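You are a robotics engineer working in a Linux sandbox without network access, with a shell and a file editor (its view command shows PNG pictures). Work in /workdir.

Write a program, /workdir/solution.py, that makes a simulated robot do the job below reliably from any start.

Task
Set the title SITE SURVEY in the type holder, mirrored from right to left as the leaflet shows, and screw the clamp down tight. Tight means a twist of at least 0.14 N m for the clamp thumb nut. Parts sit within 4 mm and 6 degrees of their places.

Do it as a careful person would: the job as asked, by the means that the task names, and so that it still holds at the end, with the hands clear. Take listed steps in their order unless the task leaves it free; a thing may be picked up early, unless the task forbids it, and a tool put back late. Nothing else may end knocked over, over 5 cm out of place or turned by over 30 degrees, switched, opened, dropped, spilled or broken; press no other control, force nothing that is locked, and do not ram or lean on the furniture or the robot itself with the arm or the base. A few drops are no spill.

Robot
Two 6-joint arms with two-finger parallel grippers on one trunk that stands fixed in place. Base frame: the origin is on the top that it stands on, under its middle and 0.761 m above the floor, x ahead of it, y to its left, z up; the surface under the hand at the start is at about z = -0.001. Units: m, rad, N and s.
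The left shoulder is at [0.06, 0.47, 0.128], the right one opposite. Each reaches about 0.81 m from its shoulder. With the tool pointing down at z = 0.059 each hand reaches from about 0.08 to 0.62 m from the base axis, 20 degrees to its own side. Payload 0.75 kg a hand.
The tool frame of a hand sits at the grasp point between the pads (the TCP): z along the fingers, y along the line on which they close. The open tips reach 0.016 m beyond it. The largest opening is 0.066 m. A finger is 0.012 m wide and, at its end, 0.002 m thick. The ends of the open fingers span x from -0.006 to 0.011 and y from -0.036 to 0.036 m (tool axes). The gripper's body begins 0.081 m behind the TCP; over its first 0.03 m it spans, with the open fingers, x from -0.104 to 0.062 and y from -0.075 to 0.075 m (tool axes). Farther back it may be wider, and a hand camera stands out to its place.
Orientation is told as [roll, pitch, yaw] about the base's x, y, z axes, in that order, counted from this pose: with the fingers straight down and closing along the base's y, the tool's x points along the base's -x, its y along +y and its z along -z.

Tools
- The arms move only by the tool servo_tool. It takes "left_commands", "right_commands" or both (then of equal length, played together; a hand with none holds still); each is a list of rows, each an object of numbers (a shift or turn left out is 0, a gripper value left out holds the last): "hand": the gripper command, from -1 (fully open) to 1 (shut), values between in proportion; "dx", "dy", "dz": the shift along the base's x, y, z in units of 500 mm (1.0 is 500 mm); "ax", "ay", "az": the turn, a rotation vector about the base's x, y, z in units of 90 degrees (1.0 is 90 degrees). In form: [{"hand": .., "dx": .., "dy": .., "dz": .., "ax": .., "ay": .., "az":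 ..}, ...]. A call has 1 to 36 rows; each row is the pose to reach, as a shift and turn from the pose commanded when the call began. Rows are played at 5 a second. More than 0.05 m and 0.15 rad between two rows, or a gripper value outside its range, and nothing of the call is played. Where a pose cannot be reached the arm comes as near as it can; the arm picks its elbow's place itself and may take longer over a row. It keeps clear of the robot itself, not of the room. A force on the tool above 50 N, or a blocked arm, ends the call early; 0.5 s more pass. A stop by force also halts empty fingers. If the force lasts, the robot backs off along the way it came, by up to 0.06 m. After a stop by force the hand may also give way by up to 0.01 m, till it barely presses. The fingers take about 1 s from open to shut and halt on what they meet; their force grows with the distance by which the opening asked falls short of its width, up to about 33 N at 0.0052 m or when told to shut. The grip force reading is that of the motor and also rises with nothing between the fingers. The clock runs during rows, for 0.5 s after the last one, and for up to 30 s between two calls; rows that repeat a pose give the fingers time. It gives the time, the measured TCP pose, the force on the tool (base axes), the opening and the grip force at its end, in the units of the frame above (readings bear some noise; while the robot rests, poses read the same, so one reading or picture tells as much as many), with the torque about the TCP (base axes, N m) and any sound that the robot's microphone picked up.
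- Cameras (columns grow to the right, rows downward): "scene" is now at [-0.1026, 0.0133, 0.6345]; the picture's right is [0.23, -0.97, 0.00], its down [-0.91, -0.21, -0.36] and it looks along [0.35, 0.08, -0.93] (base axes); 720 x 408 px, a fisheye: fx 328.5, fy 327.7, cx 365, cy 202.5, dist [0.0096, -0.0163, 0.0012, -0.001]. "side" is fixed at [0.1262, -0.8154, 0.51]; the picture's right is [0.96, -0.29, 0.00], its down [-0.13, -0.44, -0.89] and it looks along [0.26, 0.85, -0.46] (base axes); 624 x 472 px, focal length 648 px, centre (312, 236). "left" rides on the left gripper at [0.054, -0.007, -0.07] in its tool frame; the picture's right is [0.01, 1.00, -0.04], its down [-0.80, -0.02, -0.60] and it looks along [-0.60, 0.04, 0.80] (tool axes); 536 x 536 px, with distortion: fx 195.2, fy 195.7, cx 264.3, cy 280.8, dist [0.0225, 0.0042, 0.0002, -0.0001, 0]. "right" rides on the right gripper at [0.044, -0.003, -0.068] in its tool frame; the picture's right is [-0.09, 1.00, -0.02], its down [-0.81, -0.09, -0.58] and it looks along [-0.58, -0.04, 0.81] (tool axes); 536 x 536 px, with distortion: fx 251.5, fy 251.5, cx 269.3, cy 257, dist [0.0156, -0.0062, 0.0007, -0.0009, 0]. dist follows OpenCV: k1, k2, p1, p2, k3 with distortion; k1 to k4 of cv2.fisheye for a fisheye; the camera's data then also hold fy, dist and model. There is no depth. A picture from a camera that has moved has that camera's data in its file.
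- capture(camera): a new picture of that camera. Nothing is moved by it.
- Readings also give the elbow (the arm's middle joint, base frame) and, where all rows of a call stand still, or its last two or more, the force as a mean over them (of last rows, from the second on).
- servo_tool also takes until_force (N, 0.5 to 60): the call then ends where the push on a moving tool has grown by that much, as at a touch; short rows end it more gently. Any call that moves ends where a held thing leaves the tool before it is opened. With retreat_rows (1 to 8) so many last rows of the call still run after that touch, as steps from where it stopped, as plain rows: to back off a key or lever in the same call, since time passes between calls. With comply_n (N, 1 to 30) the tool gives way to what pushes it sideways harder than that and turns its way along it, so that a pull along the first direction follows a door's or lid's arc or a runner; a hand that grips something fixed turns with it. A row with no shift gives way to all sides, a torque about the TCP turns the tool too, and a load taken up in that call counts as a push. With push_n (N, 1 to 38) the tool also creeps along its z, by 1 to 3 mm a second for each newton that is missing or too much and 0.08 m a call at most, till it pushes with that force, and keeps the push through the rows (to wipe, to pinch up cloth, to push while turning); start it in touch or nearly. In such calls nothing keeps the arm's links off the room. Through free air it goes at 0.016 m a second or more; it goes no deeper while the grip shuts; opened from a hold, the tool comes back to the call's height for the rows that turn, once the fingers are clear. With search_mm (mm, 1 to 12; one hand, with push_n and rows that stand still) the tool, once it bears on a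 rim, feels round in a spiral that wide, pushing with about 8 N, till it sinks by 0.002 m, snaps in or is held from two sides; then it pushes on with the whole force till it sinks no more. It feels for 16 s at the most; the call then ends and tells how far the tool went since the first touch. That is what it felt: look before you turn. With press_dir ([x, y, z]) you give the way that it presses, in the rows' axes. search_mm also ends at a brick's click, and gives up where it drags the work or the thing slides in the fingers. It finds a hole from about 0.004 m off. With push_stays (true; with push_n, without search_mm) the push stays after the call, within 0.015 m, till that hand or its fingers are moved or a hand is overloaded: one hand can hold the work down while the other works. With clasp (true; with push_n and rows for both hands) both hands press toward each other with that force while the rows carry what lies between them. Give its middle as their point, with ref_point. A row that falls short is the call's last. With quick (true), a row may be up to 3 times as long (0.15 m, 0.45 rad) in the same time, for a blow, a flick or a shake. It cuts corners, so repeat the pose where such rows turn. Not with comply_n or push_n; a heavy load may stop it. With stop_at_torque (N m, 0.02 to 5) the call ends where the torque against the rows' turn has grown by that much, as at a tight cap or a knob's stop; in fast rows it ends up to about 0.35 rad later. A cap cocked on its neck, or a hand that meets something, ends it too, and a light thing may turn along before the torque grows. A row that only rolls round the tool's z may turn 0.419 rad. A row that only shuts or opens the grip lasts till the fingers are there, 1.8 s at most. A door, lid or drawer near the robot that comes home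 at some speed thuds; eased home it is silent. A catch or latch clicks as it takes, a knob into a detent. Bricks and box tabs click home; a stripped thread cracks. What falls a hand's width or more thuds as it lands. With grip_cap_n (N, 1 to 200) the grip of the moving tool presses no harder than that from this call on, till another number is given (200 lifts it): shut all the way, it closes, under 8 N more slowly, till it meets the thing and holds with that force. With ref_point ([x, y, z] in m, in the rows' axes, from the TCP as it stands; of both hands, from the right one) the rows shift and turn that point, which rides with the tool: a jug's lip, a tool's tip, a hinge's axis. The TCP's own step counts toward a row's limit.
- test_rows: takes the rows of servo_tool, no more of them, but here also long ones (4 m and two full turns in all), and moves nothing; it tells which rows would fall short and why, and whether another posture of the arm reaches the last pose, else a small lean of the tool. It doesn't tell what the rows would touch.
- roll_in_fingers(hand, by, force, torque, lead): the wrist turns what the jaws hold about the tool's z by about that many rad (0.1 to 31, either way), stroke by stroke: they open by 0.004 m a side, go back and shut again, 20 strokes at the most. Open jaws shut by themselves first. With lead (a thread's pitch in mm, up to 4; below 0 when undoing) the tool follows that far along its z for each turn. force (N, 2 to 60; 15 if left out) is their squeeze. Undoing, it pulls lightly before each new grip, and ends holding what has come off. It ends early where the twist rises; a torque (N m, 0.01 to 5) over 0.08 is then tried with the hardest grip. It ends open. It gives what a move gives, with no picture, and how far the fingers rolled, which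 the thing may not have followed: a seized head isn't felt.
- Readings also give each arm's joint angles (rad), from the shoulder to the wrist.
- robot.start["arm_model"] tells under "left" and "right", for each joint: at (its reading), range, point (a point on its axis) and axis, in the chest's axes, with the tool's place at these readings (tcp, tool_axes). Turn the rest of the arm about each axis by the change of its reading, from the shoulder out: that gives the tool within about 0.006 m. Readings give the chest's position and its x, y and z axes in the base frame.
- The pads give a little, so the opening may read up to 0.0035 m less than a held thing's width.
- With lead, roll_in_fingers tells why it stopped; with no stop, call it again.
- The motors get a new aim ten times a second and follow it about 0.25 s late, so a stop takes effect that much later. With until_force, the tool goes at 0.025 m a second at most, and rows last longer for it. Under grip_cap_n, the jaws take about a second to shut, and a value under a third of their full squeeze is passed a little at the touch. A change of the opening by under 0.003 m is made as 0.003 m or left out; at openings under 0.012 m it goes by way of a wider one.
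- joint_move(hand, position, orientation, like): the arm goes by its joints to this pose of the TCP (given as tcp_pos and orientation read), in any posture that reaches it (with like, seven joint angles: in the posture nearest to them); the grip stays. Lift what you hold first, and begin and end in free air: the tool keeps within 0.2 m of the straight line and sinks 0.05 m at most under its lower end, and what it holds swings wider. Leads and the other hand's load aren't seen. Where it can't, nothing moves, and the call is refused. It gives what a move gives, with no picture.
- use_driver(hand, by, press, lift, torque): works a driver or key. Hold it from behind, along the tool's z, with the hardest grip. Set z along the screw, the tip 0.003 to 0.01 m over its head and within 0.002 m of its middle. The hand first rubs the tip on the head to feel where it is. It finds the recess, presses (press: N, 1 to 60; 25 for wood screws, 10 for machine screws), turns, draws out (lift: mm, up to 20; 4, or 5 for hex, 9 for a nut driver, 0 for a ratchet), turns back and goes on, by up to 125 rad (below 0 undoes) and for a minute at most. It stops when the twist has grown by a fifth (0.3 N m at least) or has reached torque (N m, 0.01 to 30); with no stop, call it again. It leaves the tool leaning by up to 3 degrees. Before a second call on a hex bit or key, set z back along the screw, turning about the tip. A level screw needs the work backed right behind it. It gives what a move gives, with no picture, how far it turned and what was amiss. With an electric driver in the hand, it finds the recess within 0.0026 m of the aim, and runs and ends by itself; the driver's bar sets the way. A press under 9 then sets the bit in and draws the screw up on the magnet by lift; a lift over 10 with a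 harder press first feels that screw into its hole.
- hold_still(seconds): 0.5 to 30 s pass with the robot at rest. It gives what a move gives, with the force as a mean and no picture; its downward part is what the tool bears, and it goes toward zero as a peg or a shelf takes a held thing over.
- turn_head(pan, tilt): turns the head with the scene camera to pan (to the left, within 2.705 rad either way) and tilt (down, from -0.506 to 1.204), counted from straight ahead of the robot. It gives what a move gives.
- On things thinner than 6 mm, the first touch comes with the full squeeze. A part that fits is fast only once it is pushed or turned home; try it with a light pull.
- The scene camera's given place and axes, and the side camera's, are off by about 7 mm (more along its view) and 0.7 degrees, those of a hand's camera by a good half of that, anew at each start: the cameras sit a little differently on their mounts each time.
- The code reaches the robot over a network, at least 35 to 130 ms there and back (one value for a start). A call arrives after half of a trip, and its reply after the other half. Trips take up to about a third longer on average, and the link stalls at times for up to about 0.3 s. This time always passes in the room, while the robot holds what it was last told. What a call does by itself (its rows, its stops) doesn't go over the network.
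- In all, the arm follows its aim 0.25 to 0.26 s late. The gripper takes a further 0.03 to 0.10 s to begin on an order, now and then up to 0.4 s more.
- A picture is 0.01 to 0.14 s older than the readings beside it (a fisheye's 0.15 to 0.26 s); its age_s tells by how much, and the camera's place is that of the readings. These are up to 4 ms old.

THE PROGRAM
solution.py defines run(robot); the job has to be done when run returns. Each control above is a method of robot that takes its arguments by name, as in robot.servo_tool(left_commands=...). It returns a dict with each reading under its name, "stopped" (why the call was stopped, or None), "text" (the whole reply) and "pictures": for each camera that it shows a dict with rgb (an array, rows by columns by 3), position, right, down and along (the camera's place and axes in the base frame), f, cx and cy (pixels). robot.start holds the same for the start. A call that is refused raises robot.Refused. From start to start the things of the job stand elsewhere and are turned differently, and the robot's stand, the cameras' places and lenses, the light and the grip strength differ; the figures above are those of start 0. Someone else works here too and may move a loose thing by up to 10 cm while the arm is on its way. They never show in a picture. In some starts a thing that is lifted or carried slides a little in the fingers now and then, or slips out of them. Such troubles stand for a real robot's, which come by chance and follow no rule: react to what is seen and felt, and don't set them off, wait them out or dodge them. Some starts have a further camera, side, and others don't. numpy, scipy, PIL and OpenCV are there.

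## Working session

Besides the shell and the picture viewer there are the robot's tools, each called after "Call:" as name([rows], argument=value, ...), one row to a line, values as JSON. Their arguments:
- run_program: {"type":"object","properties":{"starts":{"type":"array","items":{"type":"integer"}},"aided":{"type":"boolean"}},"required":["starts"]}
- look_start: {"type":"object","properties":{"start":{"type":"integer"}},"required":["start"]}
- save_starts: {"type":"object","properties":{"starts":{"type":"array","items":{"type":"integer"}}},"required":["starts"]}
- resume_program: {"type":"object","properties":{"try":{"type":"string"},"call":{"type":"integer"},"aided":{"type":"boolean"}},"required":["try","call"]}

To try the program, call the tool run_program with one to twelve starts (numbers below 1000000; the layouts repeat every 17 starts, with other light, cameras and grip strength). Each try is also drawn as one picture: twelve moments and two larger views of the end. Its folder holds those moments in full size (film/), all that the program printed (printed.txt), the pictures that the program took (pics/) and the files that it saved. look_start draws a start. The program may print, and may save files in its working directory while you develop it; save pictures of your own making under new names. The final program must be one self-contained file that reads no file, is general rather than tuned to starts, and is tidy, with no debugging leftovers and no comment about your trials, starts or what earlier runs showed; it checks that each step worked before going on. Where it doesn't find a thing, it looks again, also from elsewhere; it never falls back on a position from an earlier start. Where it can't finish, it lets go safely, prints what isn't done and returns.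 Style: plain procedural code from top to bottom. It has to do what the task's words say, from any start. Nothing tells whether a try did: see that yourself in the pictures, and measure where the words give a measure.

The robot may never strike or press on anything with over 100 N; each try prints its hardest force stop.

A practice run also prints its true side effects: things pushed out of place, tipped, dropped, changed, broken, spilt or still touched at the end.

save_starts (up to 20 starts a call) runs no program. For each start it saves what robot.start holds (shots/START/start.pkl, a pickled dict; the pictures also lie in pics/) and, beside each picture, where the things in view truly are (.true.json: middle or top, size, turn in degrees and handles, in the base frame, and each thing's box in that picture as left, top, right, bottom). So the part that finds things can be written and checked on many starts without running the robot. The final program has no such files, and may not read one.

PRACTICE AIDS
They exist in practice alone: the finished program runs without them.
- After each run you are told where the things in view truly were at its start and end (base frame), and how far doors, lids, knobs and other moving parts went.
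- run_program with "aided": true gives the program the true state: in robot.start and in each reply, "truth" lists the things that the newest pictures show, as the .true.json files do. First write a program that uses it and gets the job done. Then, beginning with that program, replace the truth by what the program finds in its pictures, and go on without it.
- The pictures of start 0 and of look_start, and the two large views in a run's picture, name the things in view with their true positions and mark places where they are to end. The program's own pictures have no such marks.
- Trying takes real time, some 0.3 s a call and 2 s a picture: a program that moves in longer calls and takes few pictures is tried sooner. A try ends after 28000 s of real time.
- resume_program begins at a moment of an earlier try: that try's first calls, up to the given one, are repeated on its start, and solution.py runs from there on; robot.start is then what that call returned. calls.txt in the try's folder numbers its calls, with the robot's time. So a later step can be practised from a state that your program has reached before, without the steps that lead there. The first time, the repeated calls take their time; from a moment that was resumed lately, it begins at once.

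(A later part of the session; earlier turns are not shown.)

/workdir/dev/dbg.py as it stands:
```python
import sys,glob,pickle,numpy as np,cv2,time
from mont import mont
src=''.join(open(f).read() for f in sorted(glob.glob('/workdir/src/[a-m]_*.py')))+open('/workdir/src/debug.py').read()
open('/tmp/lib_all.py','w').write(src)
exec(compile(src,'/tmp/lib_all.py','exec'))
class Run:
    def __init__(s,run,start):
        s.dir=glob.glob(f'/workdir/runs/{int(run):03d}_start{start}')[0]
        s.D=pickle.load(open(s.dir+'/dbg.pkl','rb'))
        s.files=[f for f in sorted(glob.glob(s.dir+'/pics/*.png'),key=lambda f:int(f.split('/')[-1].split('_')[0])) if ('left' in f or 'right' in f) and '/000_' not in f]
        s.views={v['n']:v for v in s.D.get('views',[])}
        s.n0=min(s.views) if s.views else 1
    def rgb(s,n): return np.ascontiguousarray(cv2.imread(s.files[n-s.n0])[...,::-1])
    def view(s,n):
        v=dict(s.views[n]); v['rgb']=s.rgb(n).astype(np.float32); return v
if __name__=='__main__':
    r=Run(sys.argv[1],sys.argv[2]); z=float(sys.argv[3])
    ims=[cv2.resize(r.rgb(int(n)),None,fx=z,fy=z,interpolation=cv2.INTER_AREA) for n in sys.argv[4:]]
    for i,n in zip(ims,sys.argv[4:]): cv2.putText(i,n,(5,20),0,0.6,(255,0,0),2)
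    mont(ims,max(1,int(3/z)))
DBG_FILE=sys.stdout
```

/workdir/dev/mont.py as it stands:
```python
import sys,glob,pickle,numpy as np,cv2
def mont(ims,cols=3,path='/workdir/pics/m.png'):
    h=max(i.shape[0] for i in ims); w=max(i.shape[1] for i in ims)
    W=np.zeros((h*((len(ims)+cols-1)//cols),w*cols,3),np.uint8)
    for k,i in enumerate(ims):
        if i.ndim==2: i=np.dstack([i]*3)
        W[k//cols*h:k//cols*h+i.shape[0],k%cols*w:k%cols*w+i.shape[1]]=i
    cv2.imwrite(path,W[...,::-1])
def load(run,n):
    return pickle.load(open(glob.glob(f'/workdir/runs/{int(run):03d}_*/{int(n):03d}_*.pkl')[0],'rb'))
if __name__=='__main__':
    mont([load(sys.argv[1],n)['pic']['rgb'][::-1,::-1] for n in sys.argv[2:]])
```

```bash
cd /workdir/dev; cat ../runs/008_start3/log.txt; python3 -c "
from dbg import *
r=Run(8,3)
for k,e in r.D['settle'][:50]: print(k,e[:3],e[3:]*1000)
"
```

```text
[0 4] mat (398.05474853515625, 37.264495849609375) (782.260009765625, 326.3331298828125) 85.907
[1 8] grid [ 7.62 -9.64 -3.36] [ 0.89  0.17 -4.42] [0.12 0.12 0.05]
[2 10] grid [1.06 2.74 0.44] [0.04 0.01 0.04] [0.14 0.1  0.05]
[3 12] grid [ 1.01 -0.08 -0.36] [ 0.04 -0.07  0.01] [0.15 0.07 0.05]
[4 14] grid [ 0.41 -0.5  -0.17] [-0.05  0.06 -0.02] [0.11 0.08 0.04]
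[5 16] grid [ 0.48  0.33 -0.  ] [-0.04  0.06 -0.01] [0.14 0.12 0.09]
[6 18] grid [-0.1   0.42  0.66] [-0.07 -0.01 -0.04] [0.15 0.22 0.13]
[6 18] anchor [3, 0, 4, 4, 53, 0, 0, 0, 0]
[6 18] anchor [0, 0, 0, 78, 0, 0, 0, 0, 0]
[6 18] cal [391.84  33.71   2.26  -0.05   0.97] [-0.01 -0.06  0.22 -1.11  0.29 -2.91  0.03  0.03  0.  ] [ 2.48 -2.45  0.72]
[7 21] grid [-0.24 -0.89 -0.17] [ 0.   -0.06  0.02] [0.04 0.05 0.03]
[8 23] grid [-0.06  0.6   0.13] [-0.04 -0.06  0.02] [0.05 0.05 0.02]
[9 26] grid [0.24 0.09 0.09] [-0.02  0.01  0.02] [0.06 0.06 0.03]
[10 30] grid [-0.15 -0.46  0.02] [ 0.04 -0.05  0.01] [0.06 0.05 0.02]
[11 34] grid [ 0.01 -0.2  -0.01] [0.03 0.05 0.02] [0.05 0.08 0.05]
[12 40] grid [-0.26  0.09 -0.33] [-0.   -0.09  0.06] [0.13 0.11 0.14]
[13 47] grid [ 0.47  0.49 -0.22] [-0.11  0.13  0.02] [0.11 0.05 0.05]
[14 54] grid [-0.17  0.04  0.21] [ 0.06 -0.01 -0.01] [0.05 0.05 0.04]
[14 54] cal [392.6   33.15   1.56  -0.05   0.97] [-0.03 -0.05  0.11 -1.04  0.36 -2.97  0.02  0.04  0.  ] [ 1.83 -2.84  1.82]
[14 54] [[0.3, 0.0, 7.0, 0.0], [-1.0, -17.6, 0.7, 12.3], [-1.8, -11.4, 7.7, 0.0], [-0.8, 0.0, 2.7, 0.0], [-1.5, 0.9, 1.5, 0.0], [1.9, 0.0, 4.1, 0.0]]
[15 60] grid [ 1.44  6.38 -8.56] [ 1.34 -0.27  1.4 ] [0.11 0.1  0.04]
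[16 62] grid [ 1.65 -4.63  0.09] [ 0.05  0.04 -0.06] [0.15 0.11 0.05]
[17 64] grid [-1.24 -1.07 -0.07] [ 0.06  0.   -0.07] [0.13 0.08 0.04]
[18 66] grid [0.41 0.48 0.28] [-0.01 -0.01  0.02] [0.1  0.07 0.03]
[19 68] grid [ 0.07 -0.3   0.34] [ 0.03 -0.02  0.  ] [0.16 0.12 0.09]
[20 70] grid [ 0.   -0.11  0.34] [ 0.02 -0.1   0.04] [0.17 0.21 0.13]
[20 70] anchor [0, 0, 0, 0, 67, 0, 0, 0, 0]
[20 70] anchor [0, 7, 1, 0, 91, 0, 0, 0, 0]
[20 70] cal [392.52  31.51  10.42  -0.05   0.97] [-0.01  0.11 -0.43  0.57 -0.66 -2.5   0.01 -0.16  0.02] [ 0.05 -1.74  0.55]
[21 74] grid [-0.14 -0.17  0.5 ] [ 0.05 -0.04 -0.01] [0.11 0.19 0.16]
[22 78] grid [-0.47 -0.39 -0.24] [ 0.09 -0.05  0.01] [0.07 0.05 0.03]
[23 83] grid [ 1.21 -1.47 -0.13] [0.11 0.17 0.03] [0.1  0.1  0.12]
[24 88] grid [-0.    0.06 -0.13] [0.   0.03 0.01] [0.06 0.04 0.03]
[25 91] grid [-0.13  0.42 -0.08] [-0.03 -0.08  0.  ] [0.09 0.07 0.05]
[26 101] grid [0.12 0.06 0.16] [-0.02  0.05  0.02] [0.04 0.04 0.02]
[27 106] grid [ 0.03 -0.03 -0.16] [0.04 0.02 0.02] [0.03 0.03 0.02]
[28 111] grid [-0.07  0.05 -0.18] [0.04 0.05 0.02] [0.06 0.04 0.03]
[28 111] cal [394.23  31.58   9.65  -0.05   0.97] [-0.04  0.29 -0.45  0.66 -0.8  -2.48 -0.06 -0.05  0.03] [-1.17 -2.08 -0.4 ]
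[28 111] [[0.2, 0.0, 5.4, 0.0], [0.8, -22.4, 0.8, 12.0], [3.0, -10.0, 7.8, 0.0], [2.2, 0.0, 1.6, 0.0], [-2.5, 0.8, 1.7, 0.0], [0.0, 0.0, 4.8, 0.0]]
0 [-0.71 -0.36 -0.98] [-0.25  0.37  1.23]
1 [-0.25  0.49 -0.16] [-1.35 -1.29  3.23]
0 [ 0.44 -0.21 -0.23] [ 3.37 -2.87 -6.25]
0 [ 0.9   0.22 -0.47] [-2.35 -1.84  4.08]
1 [ 1.11 -0.08 -0.47] [-3.75 -1.75  2.06]
2 [-0.22 -0.25 -0.18] [-6.41  2.67 -2.95]
0 [ 0.34 -0.49  0.33] [2.   0.49 5.47]
0 [-1.36  0.42  0.26] [ 2.52  2.01 -2.97]
1 [-0.41 -0.26  0.25] [-1.46 -3.07 -0.04]
0 [ 1.64  1.3  -0.8 ] [ 1.16 -0.69 -1.09]
1 [ 0.33  0.93 -0.71] [-0.16  1.99  0.89]
2 [-0.56  0.26 -0.  ] [-3.18  3.93 -6.13]
0 [-0.82 -0.68  0.54] [ 1.83 -2.72 -4.54]
1 [-0.19 -0.86  0.55] [ 1.42 -6.8   0.48]
2 [ 1.3  -0.05  0.34] [ 0.49 -6.62 -1.55]
3 [1.29 0.05 0.13] [ 0.49 -6.62 -1.56]
4 [1.29 0.05 0.13] [ 0.49 -6.62 -1.56]
5 [-0.66 -0.25  0.3 ] [-2.57  4.69  0.34]
6 [-0.14 -0.33  0.31] [-2.92  0.7   0.34]
0 [-0.2  -1.25  0.56] [ 0.69  1.75 -0.72]
1 [-0.7   0.99  0.4 ] [12.79  3.7   6.48]
2 [ 1.06 -0.38  0.44] [-2.86 -1.78  4.21]
3 [1.24 0.36 0.46] [ 1.39 -1.69 -1.73]
4 [-0.92  0.46  0.47] [ 2.08  7.48 -0.69]
5 [ 0.57 -0.91  0.54] [-5.7   1.07  3.2 ]
6 [0.43 0.   0.25] [-0.76  0.43 -1.77]
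0 [ 0.76 -1.39  0.67] [-0.36 -1.83  6.34]
1 [-0.58 -1.05  0.48] [ 2.89  4.7  -0.61]
2 [ 0.1  -0.4   0.48] [ 4.35  0.86 -0.66]
0 [ 0.56 -0.81  0.39] [ 2.06 -0.9  -6.02]
1 [-0.09 -0.33  0.08] [ 4.2   1.89 -2.01]
0 [-0.1   0.89  0.97] [ 0.29 -1.65  9.  ]
1 [ 0.56 -0.2  -0.41] [-8.52 -3.41 -2.97]
0 [-0.22  0.52  0.29] [ 2.51 -2.58 -5.19]
0 [0.87 0.2  0.27] [ 1.15 -1.99  2.15]
1 [-0.48  0.34  0.14] [-0.6   3.87  0.23]
0 [ 0.71 -0.85 -1.33] [-0.67  3.86 -1.62]
1 [1.36 0.52 0.46] [ 8.37 -0.03 -1.59]
2 [-0.62  0.53  0.43] [ 2.39  0.02 -1.55]
3 [-1.13  0.19  0.42] [-0.63  1.99 -1.55]
4 [-1.13  0.19  0.42] [-0.63  1.99 -1.55]
5 [-1.13  0.19  0.42] [-0.63  1.99 -1.55]
6 [-0.11  0.14  0.41] [-2.54 -5.03  1.54]
0 [ 0.78  0.24 -2.71] [ 1.16 -1.27 -1.85]
1 [-0.26  0.49 -1.68] [1.28 4.66 1.12]
2 [-1.26 -0.17 -0.87] [-0.64  7.69  2.12]
3 [-0.21 -0.84  0.47] [-2.73  2.76  3.22]
4 [ 0.27 -0.2   0.49] [ 1.18 -1.27  0.24]
0 [-0.6   1.19  2.27] [ 1.95 -3.17  1.69]
1 [0.79 0.14 1.44] [-2.17 -9.99 -2.27]
```

```bash
cd /workdir && cat mk.sh && cat src/a_geom.py src/b_move.py
```

```text
#!/bin/bash
# usage: mk.sh main.py  -> builds a debug solution.py
cd /workdir/src; cat [a-m]_*.py debug.py $@ > ../solution.py; python3 -m py_compile ../solution.py
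"""Sets the title SITE SURVEY in the type holder and screws the clamp down.

Lengths are millimetres and poses are 4 x 4 matrices. The work is laid out in the frame of the
mat: x away from the robot, y to its left, z up, scaled so that a grid square is 20 wide. The
grid tells where a hand camera truly is, and each picture refines the calibration of its arm.
"""
import cv2
import numpy as np
from scipy.spatial.transform import Rotation

# The robot.
SHOULDER = np.array([60.0, 470.0, 128.0])
UPPER_ARM, FOREARM, HAND, CRANK = np.hypot(60, 300), 300.0, 200.0, np.arctan2(60, 300)
JOINT_LOW = np.array([-1.0, -1.3, 0.42, -1.5, 0.35, -2.95])
JOINT_HIGH = np.array([2.0, 1.15, 2.8, 1.5, 2.13, 2.95])
JOINT_SCATTER = np.array([2.0, 3.0, 4.0, 2.2, 3.7, 2.5]) / 1000
# Lag of each joint behind its command: constant, by load, by direction, by both. Learnt on the way.
USUAL_LAG = np.array([[0, 0, 6, 0], [0, -18, 0, 11], [0, -11, 7, 0], [0, 0, 2, 0], [0, 0, 1, 0], [0, 0, 6, 0]]) / 1000
LAG_SPREAD = np.array([[2, 0, 3, 0], [3, 4, 2, 3], [3, 3, 3, 0], [3, 0, 2, 0], [3, 8, 1, 0], [2, 0, 3, 0]]) / 1000
TOOL_DOWN = np.diag([-1.0, 1.0, -1.0])
FULL_GAP = 66.0

# The mat.
PITCH = 20.0
MAT_X, MAT_Y, MAT_THICKNESS = (-170.0, 170.0), (-400.0, 400.0), 6.0
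EX, EY, EZ = np.eye(3)


class Failure(Exception):
    """A step could not be done."""


# ---------------------------------------------------------------- geometry

def turn(vector):
    return cv2.Rodrigues(np.asarray(vector, float))[0]


def turn_vector(matrix):
    return Rotation.from_matrix(matrix[:3, :3]).as_rotvec()


def pose(position=(0, 0, 0), axes=np.eye(3)):
    result = np.eye(4)
    result[:3, :3], result[:3, 3] = axes, position
    return result


def inverse(frame):
    return pose(-frame[:3, :3].T @ frame[:3, 3], frame[:3, :3].T)


def apply(frame, points):
    return np.asarray(points, float) @ frame[:3, :3].T + frame[:3, 3]


def unit(vectors):
    return vectors / (np.linalg.norm(vectors, axis=-1, keepdims=True) + 1e-12)


def yaw_of(frame):
    return np.arctan2(frame[1, 0], frame[0, 0])


def tilt_of(frame):
    return np.arccos(np.clip(frame[2, 2], -1, 1))


# ---------------------------------------------------------------- arm model

def shoulder_of(arm):
    return SHOULDER * [1, arm['side'], 1]


def forward(arm, q):
    """Tool pose in the base frame at the joint angles q."""
    way = -arm['side'] * EZ
    swing = turn(q[0] * way)
    fore = swing @ turn((q[1] + q[2]) * EY)
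    wrist = shoulder_of(arm) + UPPER_ARM * swing @ turn((q[1] + CRANK) * EY)[:, 2] + FOREARM * fore[:, 2]
    axes = fore @ turn(q[3] * way) @ turn(q[4] * EY) @ turn(q[5] * way)
    return pose(wrist + HAND * axes[:, 2], axes)


def backward(arm, tool):
    """Joint angles for a tool pose in the base frame; the elbow is straight if it is too far."""
    wrist = tool[:3, 3] - HAND * tool[:3, 2] - shoulder_of(arm)
    bend = np.arccos(np.clip((wrist @ wrist - UPPER_ARM ** 2 - FOREARM ** 2) / (2 * UPPER_ARM * FOREARM), -1, 1))
    swing = np.arctan2(wrist[1], wrist[0])
    upper = (np.arctan2(np.hypot(wrist[0], wrist[1]), wrist[2])
             - np.arctan2(FOREARM * np.sin(bend), UPPER_ARM + FOREARM * np.cos(bend)))
    rest = (turn(swing * EZ) @ turn((upper + bend) * EY)).T @ tool[:3, :3]
    way = -arm['side']
    return np.array([way * swing, upper - CRANK, bend + CRANK, way * np.arctan2(rest[1, 2], rest[0, 2]),
                     tilt_of(rest), way * np.arctan2(rest[2, 1], -rest[2, 0])])


# A calibration holds the mat's origin, yaw and scale, the joints' offsets and sag, and the
# error of the camera's mount.
ORIGIN, YAW, SCALE, OFFSETS, SAG, MOUNT_SHIFT, MOUNT_TURN = (
    slice(0, 3), 3, 4, slice(5, 11), slice(11, 14), slice(14, 17), slice(17, 20))
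CALIBRATION_SPREAD = np.r_[30, 30, 12, 0.06, 0.04, 0.005, 0.01, 0.01, 0.04, 0.07, 0.04,
                           [0.005] * 3, [5] * 3, [0.008] * 3]


def joint_errors(q, cal):
    levers = np.sin([q[1] + CRANK, q[1] + q[2], q[1] + q[2] + q[4]]) * cal[SAG]
    return cal[OFFSETS] + [0, levers[0], levers[1], 0, levers[2], 0]


def base_to_mat(frame, cal):
    axes = turn(-cal[YAW] * EZ)
    return pose(axes @ (frame[:3, 3] - cal[ORIGIN]) / cal[SCALE], axes @ frame[:3, :3])


def tool_pose(arm, q=None):
    """Where the tool truly is on the mat when its joints read q."""
    q = arm['q'] if q is None else q
    return base_to_mat(forward(arm, q + joint_errors(q, arm['cal'])), arm['cal'])


def mount_of(arm, cal):
    return pose(arm['mount'][:3, 3] + cal[MOUNT_SHIFT], turn(cal[MOUNT_TURN]) @ arm['mount'][:3, :3])


def camera_pose(arm, q, cal):
    return base_to_mat(forward(arm, q + joint_errors(q, cal)) @ mount_of(arm, cal), cal)


def joints_for(arm, tool):
    """The joint readings at which the tool truly has this pose on the mat."""
    cal = arm['cal']
    axes = turn(cal[YAW] * EZ)
    q = backward(arm, pose(cal[ORIGIN] + cal[SCALE] * axes @ tool[:3, 3], axes @ tool[:3, :3]))
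    return q - joint_errors(q, cal)


def joint_margin(arm, tool):
    """How far the nearest joint stays from its limit; below zero the pose is out of reach."""
    q = joints_for(arm, tool)
    return min((q - JOINT_LOW).min(), (JOINT_HIGH - q).min())


def within_reach(arm, tool):
    """The tool pose, leaned away from the shoulder as far as the arm's length asks."""
    outward = unit((tool[:3, 3] - base_to_mat(pose(shoulder_of(arm)), arm['cal'])[:3, 3]) * [1, 1, 0])
    for _ in range(40):
        if joints_for(arm, tool)[2] >= JOINT_LOW[2]:
            break
        tool = pose(tool[:3, 3], turn(0.02 * np.cross(outward, EZ)) @ tool[:3, :3])
    return tool


def refine_calibration(arm, misfit):
    """One step of an iterated Kalman filter; misfit(cal) gives errors in units of their noise."""
    prior, cal = arm['cal'], arm['cal']
    for _ in range(3):
        error = misfit(cal)
        steps = np.diag(CALIBRATION_SPREAD * 1e-3)
        slope = np.array([(misfit(cal + step) - error) / step.sum() for step in steps]).T
        spread = slope @ arm['cal_cov'] @ slope.T + np.eye(len(error))
        gain = arm['cal_cov'] @ slope.T @ np.linalg.inv(spread)
        surprise = error + slope @ (prior - cal)
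        cal = prior - gain @ surprise
    if surprise @ np.linalg.solve(spread, surprise) > 25 * len(error):
        return False
    keep = np.eye(len(cal)) - gain @ slope
    arm['cal'], arm['cal_cov'] = cal, keep @ arm['cal_cov'] @ keep.T + gain @ gain.T
    return True


# ---------------------------------------------------------------- moving

def note(arm, reply):
    """Takes this arm's readings from a reply."""
    name = arm['name']
    axes = Rotation.from_euler('xyz', reply[name + '_orientation']).as_matrix() @ TOOL_DOWN
    arm['q'] = backward(arm, pose(1000 * np.array(reply[name + '_tcp_pos']), axes))
    arm['gap'] = 1000 * reply[name + '_finger_gap']
    arm['reply'] = reply
    DEBUG_note(arm, reply)
    return reply


def joint_move(arm, q):
    """Moves by the joints, after which the commanded pose is known exactly."""
    tool = forward(arm, q)
    angles = Rotation.from_matrix(tool[:3, :3] @ TOOL_DOWN).as_euler('xyz')
    reply = arm['robot'].joint_move(hand=arm['name'], position=(tool[:3, 3] / 1000).tolist(),
                                    orientation=angles.tolist(), like=np.insert(q, 2, 0).tolist())
    arm['aim'] = q
    note(arm, reply)


def play(arm, aims, gap=None, **options):
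    """Plays commanded joint angles as rows."""
    for first in range(0, len(aims), 36):
        start, rows = forward(arm, arm['aim']), []
        for q in aims[first:first + 36]:
            tool = forward(arm, q)
            values = np.r_[(tool[:3, 3] - start[:3, 3]) / 500, turn_vector(tool @ inverse(start)) / (np.pi / 2)]
            rows.append(dict(zip(('dx', 'dy', 'dz', 'ax', 'ay', 'az'), values.tolist())))
            if gap is not None:
                rows[-1]['hand'] = float(np.clip(1 - 2 * gap / FULL_GAP, -1, 1))
        reply = arm['robot'].servo_tool(**{arm['name'] + '_commands': rows}, **options)
        arm['aim'] = q
        note(arm, reply)
        if reply['stopped']:
            raise Failure('the %s arm was stopped: %s' % (arm['name'], reply['stopped']))


def path(arm, start, goal, speed):
    """Joint angles along a straight line of the tool between two postures."""
    a, b = tool_pose(arm, start), tool_pose(arm, goal)
    swing = np.linalg.norm(a[:3, 2] - b[:3, 2]) + abs(goal[5] - start[5]) + 0.5 * abs(goal[0] - start[0])
    count = int(np.ceil(max(np.linalg.norm(b[:3, 3] - a[:3, 3]) / speed, swing / 0.13, 1)))
    result = [start]
    for share in np.arange(1, count) / count:
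        rough = tool_pose(arm, start + share * (goal - start))
        blend = a + share * (b - a)
        axes = turn(np.cross(rough[:3, 2], unit(blend[:3, 2]))) @ rough[:3, :3]
        q = joints_for(arm, within_reach(arm, pose(blend[:3, 3], axes)))
        q[5] = start[5] + share * (goal[5] - start[5])
        result.append(q)
    result.append(goal)
    rows = []
    for before, after in zip(result, result[1:]):
        step = inverse(forward(arm, before)) @ forward(arm, after)
        parts = int(max(np.linalg.norm(step[:3, 3]) / 46, np.linalg.norm(turn_vector(step)) / 0.144)) + 1
        rows += [before + (after - before) * (i + 1) / parts for i in range(parts)]
    return rows


def friction_terms(q, ways):
    """For each joint, the terms on which its lag behind the command depends: load and direction."""
    fore = np.sin(q[1] + q[2])
    load = np.array([0, 0.6 * (np.sin(q[1] + CRANK) + fore), fore, 0, np.sin(q[1] + q[2] + q[4]), 0])
    return np.c_[np.ones(6), load, ways, ways * load]


def aim_for(arm, q, ways):
    """The command under which joints moving these ways come to rest at q."""
    return q + (friction_terms(q, ways) * arm['lag']).sum(1)


def learn_friction(arm, ways, distance):
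    """Updates the estimate of the joints' lag after a move through free air."""
    terms = friction_terms(arm['q'], ways)
    arm['lag_cov'][:, 0, 0] += (0.0004 + 0.00001 * min(distance, 100)) ** 2
    for joint in np.flatnonzero(np.abs(ways) > 0.9):
        cov, term = arm['lag_cov'][joint], terms[joint]
        gain = cov @ term / (term @ cov @ term + JOINT_SCATTER[joint] ** 2)
        error = arm['aim'][joint] - arm['q'][joint] - term @ arm['lag'][joint]
        arm['lag'][joint] += gain * np.clip(error, -0.015, 0.015)
        cov -= np.outer(gain, term @ cov)


def go(arm, tool, speed=35, gap=None, free=True):
    """Moves the tool in a straight line, by `speed` per row; `free` says that nothing will be touched."""
    goal = joints_for(arm, tool)
    distance = np.linalg.norm(tool[:3, 3] - tool_pose(arm)[:3, 3])
    stations = [arm['q']] + path(arm, arm['q'], goal, speed)
    ways = [np.clip((after - before) / 0.002, -1, 1) for before, after in zip(stations, stations[1:])]
    aims = [aim_for(arm, q, way) for q, way in zip(stations[1:], ways)]
    if np.abs(goal - stations[-2]).max() > 0.04:
        aims[-1:] = [aims[-1] + share * (stations[-2] - goal) for share in (0.3, 0.06, 0)]
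    play(arm, aims, gap)
    if free:
        learn_friction(arm, ways[-1], distance)


def offset(frame, goal):
    """The shift and the turn that bring a frame to the goal."""
    return np.r_[goal[:3, 3] - frame[:3, 3], turn_vector(goal @ inverse(frame))]


def nudge(arm, tool, free=True, gap=None):
    """One small move toward a pose. Sticky joints that are near enough are left at rest."""
    now, weights = tool_pose(arm), np.r_[1, 1, 1, 60, 60, 100]
    slope = np.array([weights * offset(now, tool_pose(arm, arm['q'] + step)) for step in 1e-4 * np.eye(6)]).T / 1e-4
    wanted = slope @ (joints_for(arm, tool) - arm['q'])
    choices = []
    for swing, upper, fore, roll in np.ndindex(2, 2, 2, 2):
        moving = np.array([swing, upper, fore, 1, 1, roll])
        change = moving * np.linalg.lstsq(slope * moving, wanted, rcond=None)[0]
        choices.append((np.sum((slope @ change - wanted) ** 2) + np.sum((slope * moving * JOINT_SCATTER) ** 2) / 4,
                        change))
    change = min(choices, key=lambda choice: choice[0])[1]
    play(arm, [aim_for(arm, arm['q'] + change, np.sign(change))], gap)
    if free:
        learn_friction(arm, np.sign(change), 0)


def settle(arm, tool, tolerance=(1.0, 1.0, 1.0), tries=8):
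    """Corrects the tool in free air till it is within the tolerance along each axis of the mat."""
    for k in range(tries):
        error = offset(tool_pose(arm), tool)
        DEBUG_settle(k, error)
        if (np.abs(error) < np.r_[tolerance, 0.02, 0.02, 0.012]).all():
            return True
        nudge(arm, tool)
    return False
```

```bash
cd /workdir && cat src/c_cam.py src/debug.py src/x_collect.py && cat dev/dbg.py dev/mont.py dev/truth.py && ls runs shots dev
```

```text
# ---------------------------------------------------------------- cameras

def lens_of(picture):
    matrix = np.array([[picture['f'], 0, picture['cx']], [0, picture.get('fy', picture['f']), picture['cy']], [0, 0, 1]])
    return matrix, np.array(picture.get('dist', np.zeros(5)), float)


def stated_camera(picture):
    axes = np.array([picture['right'], picture['down'], picture['along']]).T
    return pose(1000 * np.array(picture['position']), Rotation.from_matrix(axes).as_matrix())


def rays_of(view, pixels):
    """Directions, in the camera's axes, in which these pixels look."""
    flat = cv2.undistortPoints(np.asarray(pixels, float).reshape(-1, 1, 2), *view['lens']).reshape(-1, 2)
    return np.c_[flat, np.ones(len(flat))]


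def project(view, points, camera=None):
    """Pixels at which points on the mat appear."""
    matrix, (k1, k2, p1, p2, k3) = view['lens']
    local = apply(inverse(view['camera'] if camera is None else camera), points)
    depth = np.maximum(local[..., 2], 1e-3)
    x, y = np.clip(local[..., 0] / depth, -9, 9), np.clip(local[..., 1] / depth, -9, 9)
    r2 = np.minimum(x * x + y * y, 4.5)
    radial = 1 + r2 * (k1 + r2 * (k2 + r2 * k3))
    u = x * radial + 2 * p1 * x * y + p2 * (r2 + 2 * x * x)
    v = y * radial + 2 * p2 * x * y + p1 * (r2 + 2 * y * y)
    return np.stack([matrix[0, 0] * u + matrix[0, 2], matrix[1, 1] * v + matrix[1, 2]], -1)


def on_level(view, pixels, height):
    """Points at this height over the mat that these pixels show."""
    rays = rays_of(view, pixels) @ view['camera'][:3, :3].T
    eye = view['camera'][:3, 3]
    return eye + rays * ((height - eye[2]) / np.minimum(rays[:, 2:], -1e-3))


def sample(image, pixels):
    """Image values at pixels given in an array of any shape; zero outside the image."""
    flat = pixels.reshape(-1, pixels.shape[-2], 2).astype(np.float32)
    values = cv2.remap(image, flat[..., 0], flat[..., 1], cv2.INTER_LINEAR)
    return values.reshape(pixels.shape[:-1] + image.shape[2:])


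def blur(image, sigma):
    return cv2.GaussianBlur(np.asarray(image, np.float32), (0, 0), sigma)


def grow(mask, size):
    return cv2.dilate(mask.astype(np.uint8), np.ones((size, size), np.uint8)) > 0


def blue_mask(rgb):
    smooth = blur(rgb, 1.5)
    return (smooth[..., 2] - smooth[..., 0] > 0.2 * (smooth[..., 2] + 25)) & (smooth[..., 2] > 40)


def grid_marks(rgb):
    """Pixels on the mat's grid lines, and the lines' directions there."""
    inside = ~grow(~blue_mask(rgb), 11)
    inside[:5] = inside[-5:] = inside[:, :5] = inside[:, -5:] = False
    if inside.sum() < 2000:
        return np.zeros((0, 2)), np.zeros((0, 2))
    grey = np.log(blur(rgb @ [0.4, 0.4, 0.2], 1.6) + 15)
    gx, gy = cv2.Sobel(grey, -1, 1, 0) / 8, cv2.Sobel(grey, -1, 0, 1) / 8
    xx, yy, xy = (cv2.Sobel(grey, -1, *order) / 4 for order in ((2, 0), (0, 2), (1, 1)))
    double = np.arctan2(-2 * xy, yy - xx)
    weight = inside * np.maximum(np.hypot((xx - yy) / 2, xy) - (xx + yy) / 2, 0) ** 2
    across = np.arctan2(blur(weight * np.sin(double), 3), blur(weight * np.cos(double), 3)) / 2
    nx, ny = np.cos(across), np.sin(across)
    ridge = -(xx * nx * nx + 2 * xy * nx * ny + yy * ny * ny)
    offset = (gx * nx + gy * ny) / np.maximum(ridge, 1e-6)
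    on = inside & (np.abs(offset) < 0.55) & (ridge > max(0.003, np.percentile(ridge[inside], 85)))
    v, u = np.nonzero(on)
    return np.c_[u + (offset * nx)[on], v + (offset * ny)[on]], np.c_[-ny[on], nx[on]]


def camera_from_grid(view):
    """The camera's pose from the grid, nearest to the expected one, with its covariance; or None."""
    pixels, along = grid_marks(view['rgb'])
    if len(pixels) < 400:
        return None
    rays = rays_of(view, pixels)
    normals, rays = unit(np.cross(rays, rays_of(view, pixels + along))), unit(rays)
    eye, axes = view['camera'][:3, 3], view['camera'][:3, :3]

    # The directions of the lines give the camera's axes.
    each = np.arange(len(rays))
    for tolerance in (0.25, 0.2, 0.15, 0.1, 0.07, 0.05, 0.05, 0.04, 0.04):
        normal, ray = normals @ axes.T, rays @ axes.T
        sine = np.sqrt(1.001 - ray[:, :2] ** 2)
        way = np.argmin(np.abs(normal[:, :2]) / sine, 1)
        error = (normal[:, :2] / sine)[each, way]
        slope = np.cross(normal, np.eye(3)[way]) / sine[each, way][:, None]
        axes = turn(robust_step(slope, error, tolerance)[0]) @ axes
    good = (np.abs(error) < 0.15) & (ray[:, 2] < -0.3)
    rays, way, each = rays[good], 1 - way[good], np.arange(good.sum())
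    if min((way == 0).sum(), (way == 1).sum()) < 100:
        return None

    # Their spacing gives its height, and their phase its place within a square.
    ray = rays @ axes.T
    run = -ray[each, way] / ray[:, 2]
    heights = eye[2] * np.exp(np.linspace(-0.2, 0.2, 101))
    waves = np.exp(2j * np.pi * np.outer(heights, run) / PITCH) / (1 + run * run) @ np.eye(2)[way]
    best = np.argmax(np.abs(waves).sum(1))
    phase = -np.angle(waves[best]) / (2 * np.pi) * PITCH
    eye = np.r_[phase + PITCH * np.round((eye[:2] - phase) / PITCH), heights[best]]

    for tolerance in (4, 3, 2, 1.5, 1, 1, 0.7, 0.7):
        ray = rays @ axes.T
        run = -ray[each, way] / ray[:, 2]
        pull = -eye[2] / ray[:, 2:] * np.c_[np.eye(2)[way], run]
        pixels_per_mm = view['lens'][0][0, 0] / rays[:, 2] / np.linalg.norm((pull @ axes)[:, :2], axis=1)
        error = ((eye[way] + eye[2] * run + PITCH / 2) % PITCH - PITCH / 2) * pixels_per_mm
        slope = np.c_[np.eye(2)[way], run, np.cross(ray, pull)] * pixels_per_mm[:, None]
        step, cov = robust_step(slope, error, tolerance)
        eye, axes = eye + step[:3], turn(step[3:]) @ axes
    if min(np.mean(np.abs(error[way == k]) < 1) for k in (0, 1)) < 0.6:
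        return None
    eye[:2] -= PITCH * np.round((eye[:2] - view['camera'][:2, 3]) / PITCH)
    return pose(eye, axes), cov


def robust_step(slope, error, tolerance, stiffness=1e-6):
    """A Gauss-Newton step that pays little heed to errors beyond the tolerance, and its covariance."""
    weight = 1 / (1 + (error / tolerance) ** 2) ** 2
    cov = np.linalg.inv(slope.T @ (slope * weight[:, None]) + stiffness * np.eye(slope.shape[1]))
    return -cov @ slope.T @ (weight * error), cov


def look(arm):
    """Takes a picture with the arm's camera, finds where it was taken and learns from that."""
    picture = arm['robot'].capture(camera=arm['name'])['pictures'][arm['name']]
    q = backward(arm, stated_camera(picture) @ inverse(arm['mount']))
    view = {'rgb': np.asarray(picture['rgb'], np.float32), 'lens': lens_of(picture),
            'camera': camera_pose(arm, q, arm['cal']), 'gap': arm['gap'], 'located': False}
    DEBUG_picture(arm, picture, view)
    found = camera_from_grid(view)
    if found:
        seen, cov = found
        whiten = np.linalg.inv(np.linalg.cholesky(2 * cov + np.diag([0.25] * 3 + [0.0012] * 3) ** 2))

        def misfit(cal):
            expected = camera_pose(arm, q, cal)
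            return whiten @ np.r_[expected[:3, 3] - seen[:3, 3], turn_vector(expected @ inverse(seen))]

        DEBUG('grid', seen[:3, 3] - view['camera'][:3, 3], np.degrees(turn_vector(seen @ inverse(view['camera']))), np.sqrt(np.diag(cov))[:3])
        view['located'] = refine_calibration(arm, misfit)
        sharp = view['located'] and np.trace(cov[:3, :3]) < 0.3 ** 2
        view['camera'] = seen if sharp else camera_pose(arm, q, arm['cal'])
    DEBUG_view(arm, view)
    return view


def find_mat(robot):
    """The mat's rough middle and yaw in the base frame, from the head's camera."""
    for pan, tilt in ((0.0, 0.95), (0.25, 1.1), (-0.25, 0.8)):
        robot.turn_head(pan=pan, tilt=tilt)
        robot.hold_still(seconds=0.5)
        picture = robot.capture(camera='scene')['pictures']['scene']
        count, labels, stats, _ = cv2.connectedComponentsWithStats(
            (~grow(~blue_mask(picture['rgb']), 3)).astype(np.uint8))
        camera = stated_camera(picture)
        for label in 1 + np.argsort(-stats[1:, cv2.CC_STAT_AREA])[:3]:
            pixels = np.argwhere(labels == label)[:, None, ::-1].astype(float)
            flat = cv2.fisheye.undistortPoints(np.ascontiguousarray(pixels), *lens_of(picture)).reshape(-1, 2)
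            rays = np.c_[flat, np.ones(len(flat))] @ camera[:3, :3].T
            points = camera[:2, 3] - rays[:, :2] * camera[2, 3] / np.minimum(rays[:, 2:], -0.05)
            middle, sides, angle = cv2.minAreaRect(points.astype(np.float32))
            DEBUG('mat', middle, sides, angle)
            if 600 < max(sides) < 950 and 250 < min(sides) < 420:
                return np.r_[middle, 0], np.radians((angle + 45) % 90 - 45), max(sides) / np.ptp(MAT_Y)
    raise Failure('the mat with the type was not found')


def anchor_grid(arm, views):
    """Grid squares are all alike: the mat's edges tell by how many the views are off."""
    across, along = np.linspace(-160, 160, 40), arm['side'] * np.linspace(0, 390, 40)
    edges = [(np.c_[np.full(40, MAT_X[0]), along, np.zeros(40)], -EX),
             (np.c_[across, np.full(40, arm['side'] * MAT_Y[1]), np.zeros(40)], arm['side'] * EY)]
    shades = [blue_mask(view['rgb']) * np.float32(2) - (view['rgb'].max(2) > 70) for view in views]
    shift = np.zeros(3)
    for edge, outward in edges:
        scores = {}
        for step in PITCH * np.arange(-4, 5):
            strips = edge + np.array([step - 6, step + 10])[:, None, None] * outward
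            seen = [sample(shade, project(view, strips)) for shade, view in zip(shades, views)]
            scores[step] = sum(np.sum((inner > 0.5) & (outer < -0.5)) for inner, outer in seen)
        DEBUG('anchor', list(map(int, scores.values())))
        if max(scores.values()) < 10:
            raise Failure('the edges of the mat were not seen')
        shift += max(scores, key=scores.get) * outward
    for view in views:
        view['camera'] = pose(-shift) @ view['camera']
    change = np.eye(len(arm['cal']))
    moved = turn(arm['cal'][YAW] * EZ) @ shift
    change[ORIGIN, SCALE], change[ORIGIN, YAW] = moved, arm['cal'][SCALE] * np.cross(EZ, moved)
    arm['cal'][ORIGIN] += arm['cal'][SCALE] * moved
    arm['cal_cov'] = change @ arm['cal_cov'] @ change.T


def new_arm(robot, name):
    arm = {'robot': robot, 'name': name, 'side': 1 if name == 'left' else -1,
           'cal': np.zeros(len(CALIBRATION_SPREAD)), 'cal_cov': np.diag(CALIBRATION_SPREAD ** 2),
           'lag': USUAL_LAG.copy(), 'lag_cov': np.array([np.diag(spread ** 2) for spread in LAG_SPREAD])}
    arm['cal'][SCALE] = 1
    note(arm, robot.start)
    picture = robot.start['pictures'].get(name) or robot.capture(camera=name)['pictures'][name]
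    arm['mount'] = inverse(forward(arm, arm['q'])) @ stated_camera(picture)
    arm['parked'] = backward(arm, pose([300, 440 * arm['side'], 230], TOOL_DOWN))
    return arm


import pickle, time
np.set_printoptions(precision=2, suppress=True, linewidth=200)
DBG = {'n': 0, 'log': [], 't': 0}
DBG_FILE = open('log.txt', 'w')
def DEBUG(*a):
    print('[%d %.0f]' % (DBG['n'], DBG['t']), *[round(float(x), 3) if isinstance(x, (float, np.floating)) else x for x in a], file=DBG_FILE, flush=True)
def DEBUG_note(arm, reply):
    DBG['t'] = reply['time']
    DBG['log'].append(dict(name=arm['name'], aim=arm.get('aim'), q=arm['q'], gap=arm['gap'], t=reply['time'], f=reply[arm['name'] + '_contact_force'], tq=reply[arm['name'] + '_torque'], gf=reply[arm['name'] + '_grasp_force'], ja=np.delete(reply[arm['name'] + '_joint angles'], 2), el=reply[arm['name'] + '_elbow'], p=reply[arm['name'] + '_tcp_pos'], o=reply[arm['name'] + '_orientation'], ch=reply['chest position']))
    extra = [l for l in reply['text'].split('\n') if not l.startswith(('time', 'left_', 'right_', 'chest', 'head')) and 'joints allow' not in l]
    if reply['stopped'] or extra: DEBUG('REPLY', reply['stopped'], extra)
def DEBUG_picture(arm, picture, view):
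    DBG['n'] += 1
    view['n'] = DBG['n']; view['stated'] = stated_camera(picture)
def DEBUG_view(arm, view):
    v = {k: x for k, x in view.items() if not (isinstance(x, np.ndarray) and x.size > 10000)}
    v['jpg'] = cv2.imencode('.png', view['rgb'].astype(np.uint8))[1].tobytes() if 0 else None
    v['sum'] = int(view['rgb'].astype(np.uint8).sum())
    v['arm'] = {k: x for k, x in arm.items() if k not in ('robot', 'reply', 'other') and not (isinstance(x, np.ndarray) and x.size > 10000)}
    DBG.setdefault('views', []).append(pickle.loads(pickle.dumps(v)))
def DEBUG_end():
    pickle.dump(DBG, open('dbg.pkl', 'wb'))
def DEBUG_settle(k, error):
    DBG.setdefault('settle', []).append((k, error))
def run(robot):
    try:
        collect(robot)
    finally:
        DEBUG_end()

def collect(robot):
    truth = {}
    class Spy:
        def __getattr__(self, k):
            f = getattr(robot, k)
            if k != 'capture': return f
            def g(**kw):
                r = f(**kw)
                DBG.setdefault('truth', {})[DBG['n'] + 1] = r.get('truth', [])
                for t in r.get('truth', []):
                    if 'centre' in t: truth[(t['name'], round(t['centre'][0], 2), round(t['centre'][1], 2))] = t
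                return r
            return g
    spy = Spy()
    arms = [new_arm(spy, n) for n in ('left', 'right')]
    for arm in arms:
        joint_move(arm, arm['parked'])
    origin, yaw, scale = find_mat(spy)
    rng = np.random.default_rng(1)
    for arm in arms:
        arm['cal'][ORIGIN], arm['cal'][YAW], arm['cal'][SCALE] = origin, yaw, scale
        views = []
        for x, y in ((-40, 280), (70, 280), (60, 100), (-40, 90), (-140, 100), (-140, 270)):
            go(arm, within_reach(arm, pose([x, y * arm['side'], 150], TOOL_DOWN)))
            views.append(look(arm))
        anchor_grid(arm, views)
        for v, w in zip(DBG['views'][-6:], views): v['camera'] = w['camera']; v['survey'] = True
        DEBUG('cal', arm['cal'][:5], np.degrees(arm['cal'][5:14]), arm['cal'][14:17])
        for t in list(truth.values()):
            if not any(w in t['name'] for w in ('brass', 'nut', 'spacer', 'bar')): continue
            p = base_to_mat(pose(1000 * np.array(t['centre'])), arm['cal'])[:3, 3]
            if p[1] * arm['side'] < 0: continue
            c = [within_reach(arm, pose(p + [0, 0, 50], turn((np.radians(t['yaw']) - yaw + k * np.pi) * EZ) @ TOOL_DOWN) @ pose([-5, 0, 0])) for k in (0, 1)]
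            c = max(c, key=lambda T: -abs(joints_for(arm, T)[5]))
            if joint_margin(arm, c) < -0.01: continue
            go(arm, c, gap=rng.choice([66, 32]))
            settle(arm, c, (0.6, 0.6, 0.8))
            look(arm)
        DEBUG('cal', arm['cal'][:5], np.degrees(arm['cal'][5:14]), arm['cal'][14:17])
        DEBUG((arm['lag']*1000).round(1).tolist())
        go(arm, tool_pose(arm, arm['parked']))
import sys,glob,pickle,numpy as np,cv2,time
from mont import mont
src=''.join(open(f).read() for f in sorted(glob.glob('/workdir/src/[a-m]_*.py')))+open('/workdir/src/debug.py').read()
open('/tmp/lib_all.py','w').write(src)
exec(compile(src,'/tmp/lib_all.py','exec'))
class Run:
    def __init__(s,run,start):
        s.dir=glob.glob(f'/workdir/runs/{int(run):03d}_start{start}')[0]
        s.D=pickle.load(open(s.dir+'/dbg.pkl','rb'))
        s.files=[f for f in sorted(glob.glob(s.dir+'/pics/*.png'),key=lambda f:int(f.split('/')[-1].split('_')[0])) if ('left' in f or 'right' in f) and '/000_' not in f]
        s.views={v['n']:v for v in s.D.get('views',[])}
        s.n0=min(s.views) if s.views else 1
    def rgb(s,n): return np.ascontiguousarray(cv2.imread(s.files[n-s.n0])[...,::-1])
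    def view(s,n):
        v=dict(s.views[n]); v['rgb']=s.rgb(n).astype(np.float32); return v
if __name__=='__main__':
    r=Run(sys.argv[1],sys.argv[2]); z=float(sys.argv[3])
    ims=[cv2.resize(r.rgb(int(n)),None,fx=z,fy=z,interpolation=cv2.INTER_AREA) for n in sys.argv[4:]]
    for i,n in zip(ims,sys.argv[4:]): cv2.putText(i,n,(5,20),0,0.6,(255,0,0),2)
    mont(ims,max(1,int(3/z)))
DBG_FILE=sys.stdout
import sys,glob,pickle,numpy as np,cv2
def mont(ims,cols=3,path='/workdir/pics/m.png'):
    h=max(i.shape[0] for i in ims); w=max(i.shape[1] for i in ims)
    W=np.zeros((h*((len(ims)+cols-1)//cols),w*cols,3),np.uint8)
    for k,i in enumerate(ims):
        if i.ndim==2: i=np.dstack([i]*3)
        W[k//cols*h:k//cols*h+i.shape[0],k%cols*w:k%cols*w+i.shape[1]]=i
    cv2.imwrite(path,W[...,::-1])
def load(run,n):
    return pickle.load(open(glob.glob(f'/workdir/runs/{int(run):03d}_*/{int(n):03d}_*.pkl')[0],'rb'))
if __name__=='__main__':
    mont([load(sys.argv[1],n)['pic']['rgb'][::-1,::-1] for n in sys.argv[2:]])
import json,glob
def truth(s):
    th={}
    for f in glob.glob(f'/workdir/shots/{s}/pics/*.true.json'):
        for t in json.load(open(f))['things']:
            th[(t['name'],tuple(t['centre']))]=t
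    return [t for k,t in sorted(th.items())]
dev:
base.py
dbg.py
kin.py
log.txt
meas.py
mont.py
poses4.pkl
t1.py
t2.py
t3.py
t4.py
t5.py
t6.py
t7.py
t8.py
truth.py
vis.py

runs:
002_start0
004_start1
005_start2
005_start3
006_start4
007_start4
008_start3

shots:
0
1
10
1000
11
12
13
14
15
16
17
18
19
2
20
3
4
5
5003
6
7
77777
8
9
```

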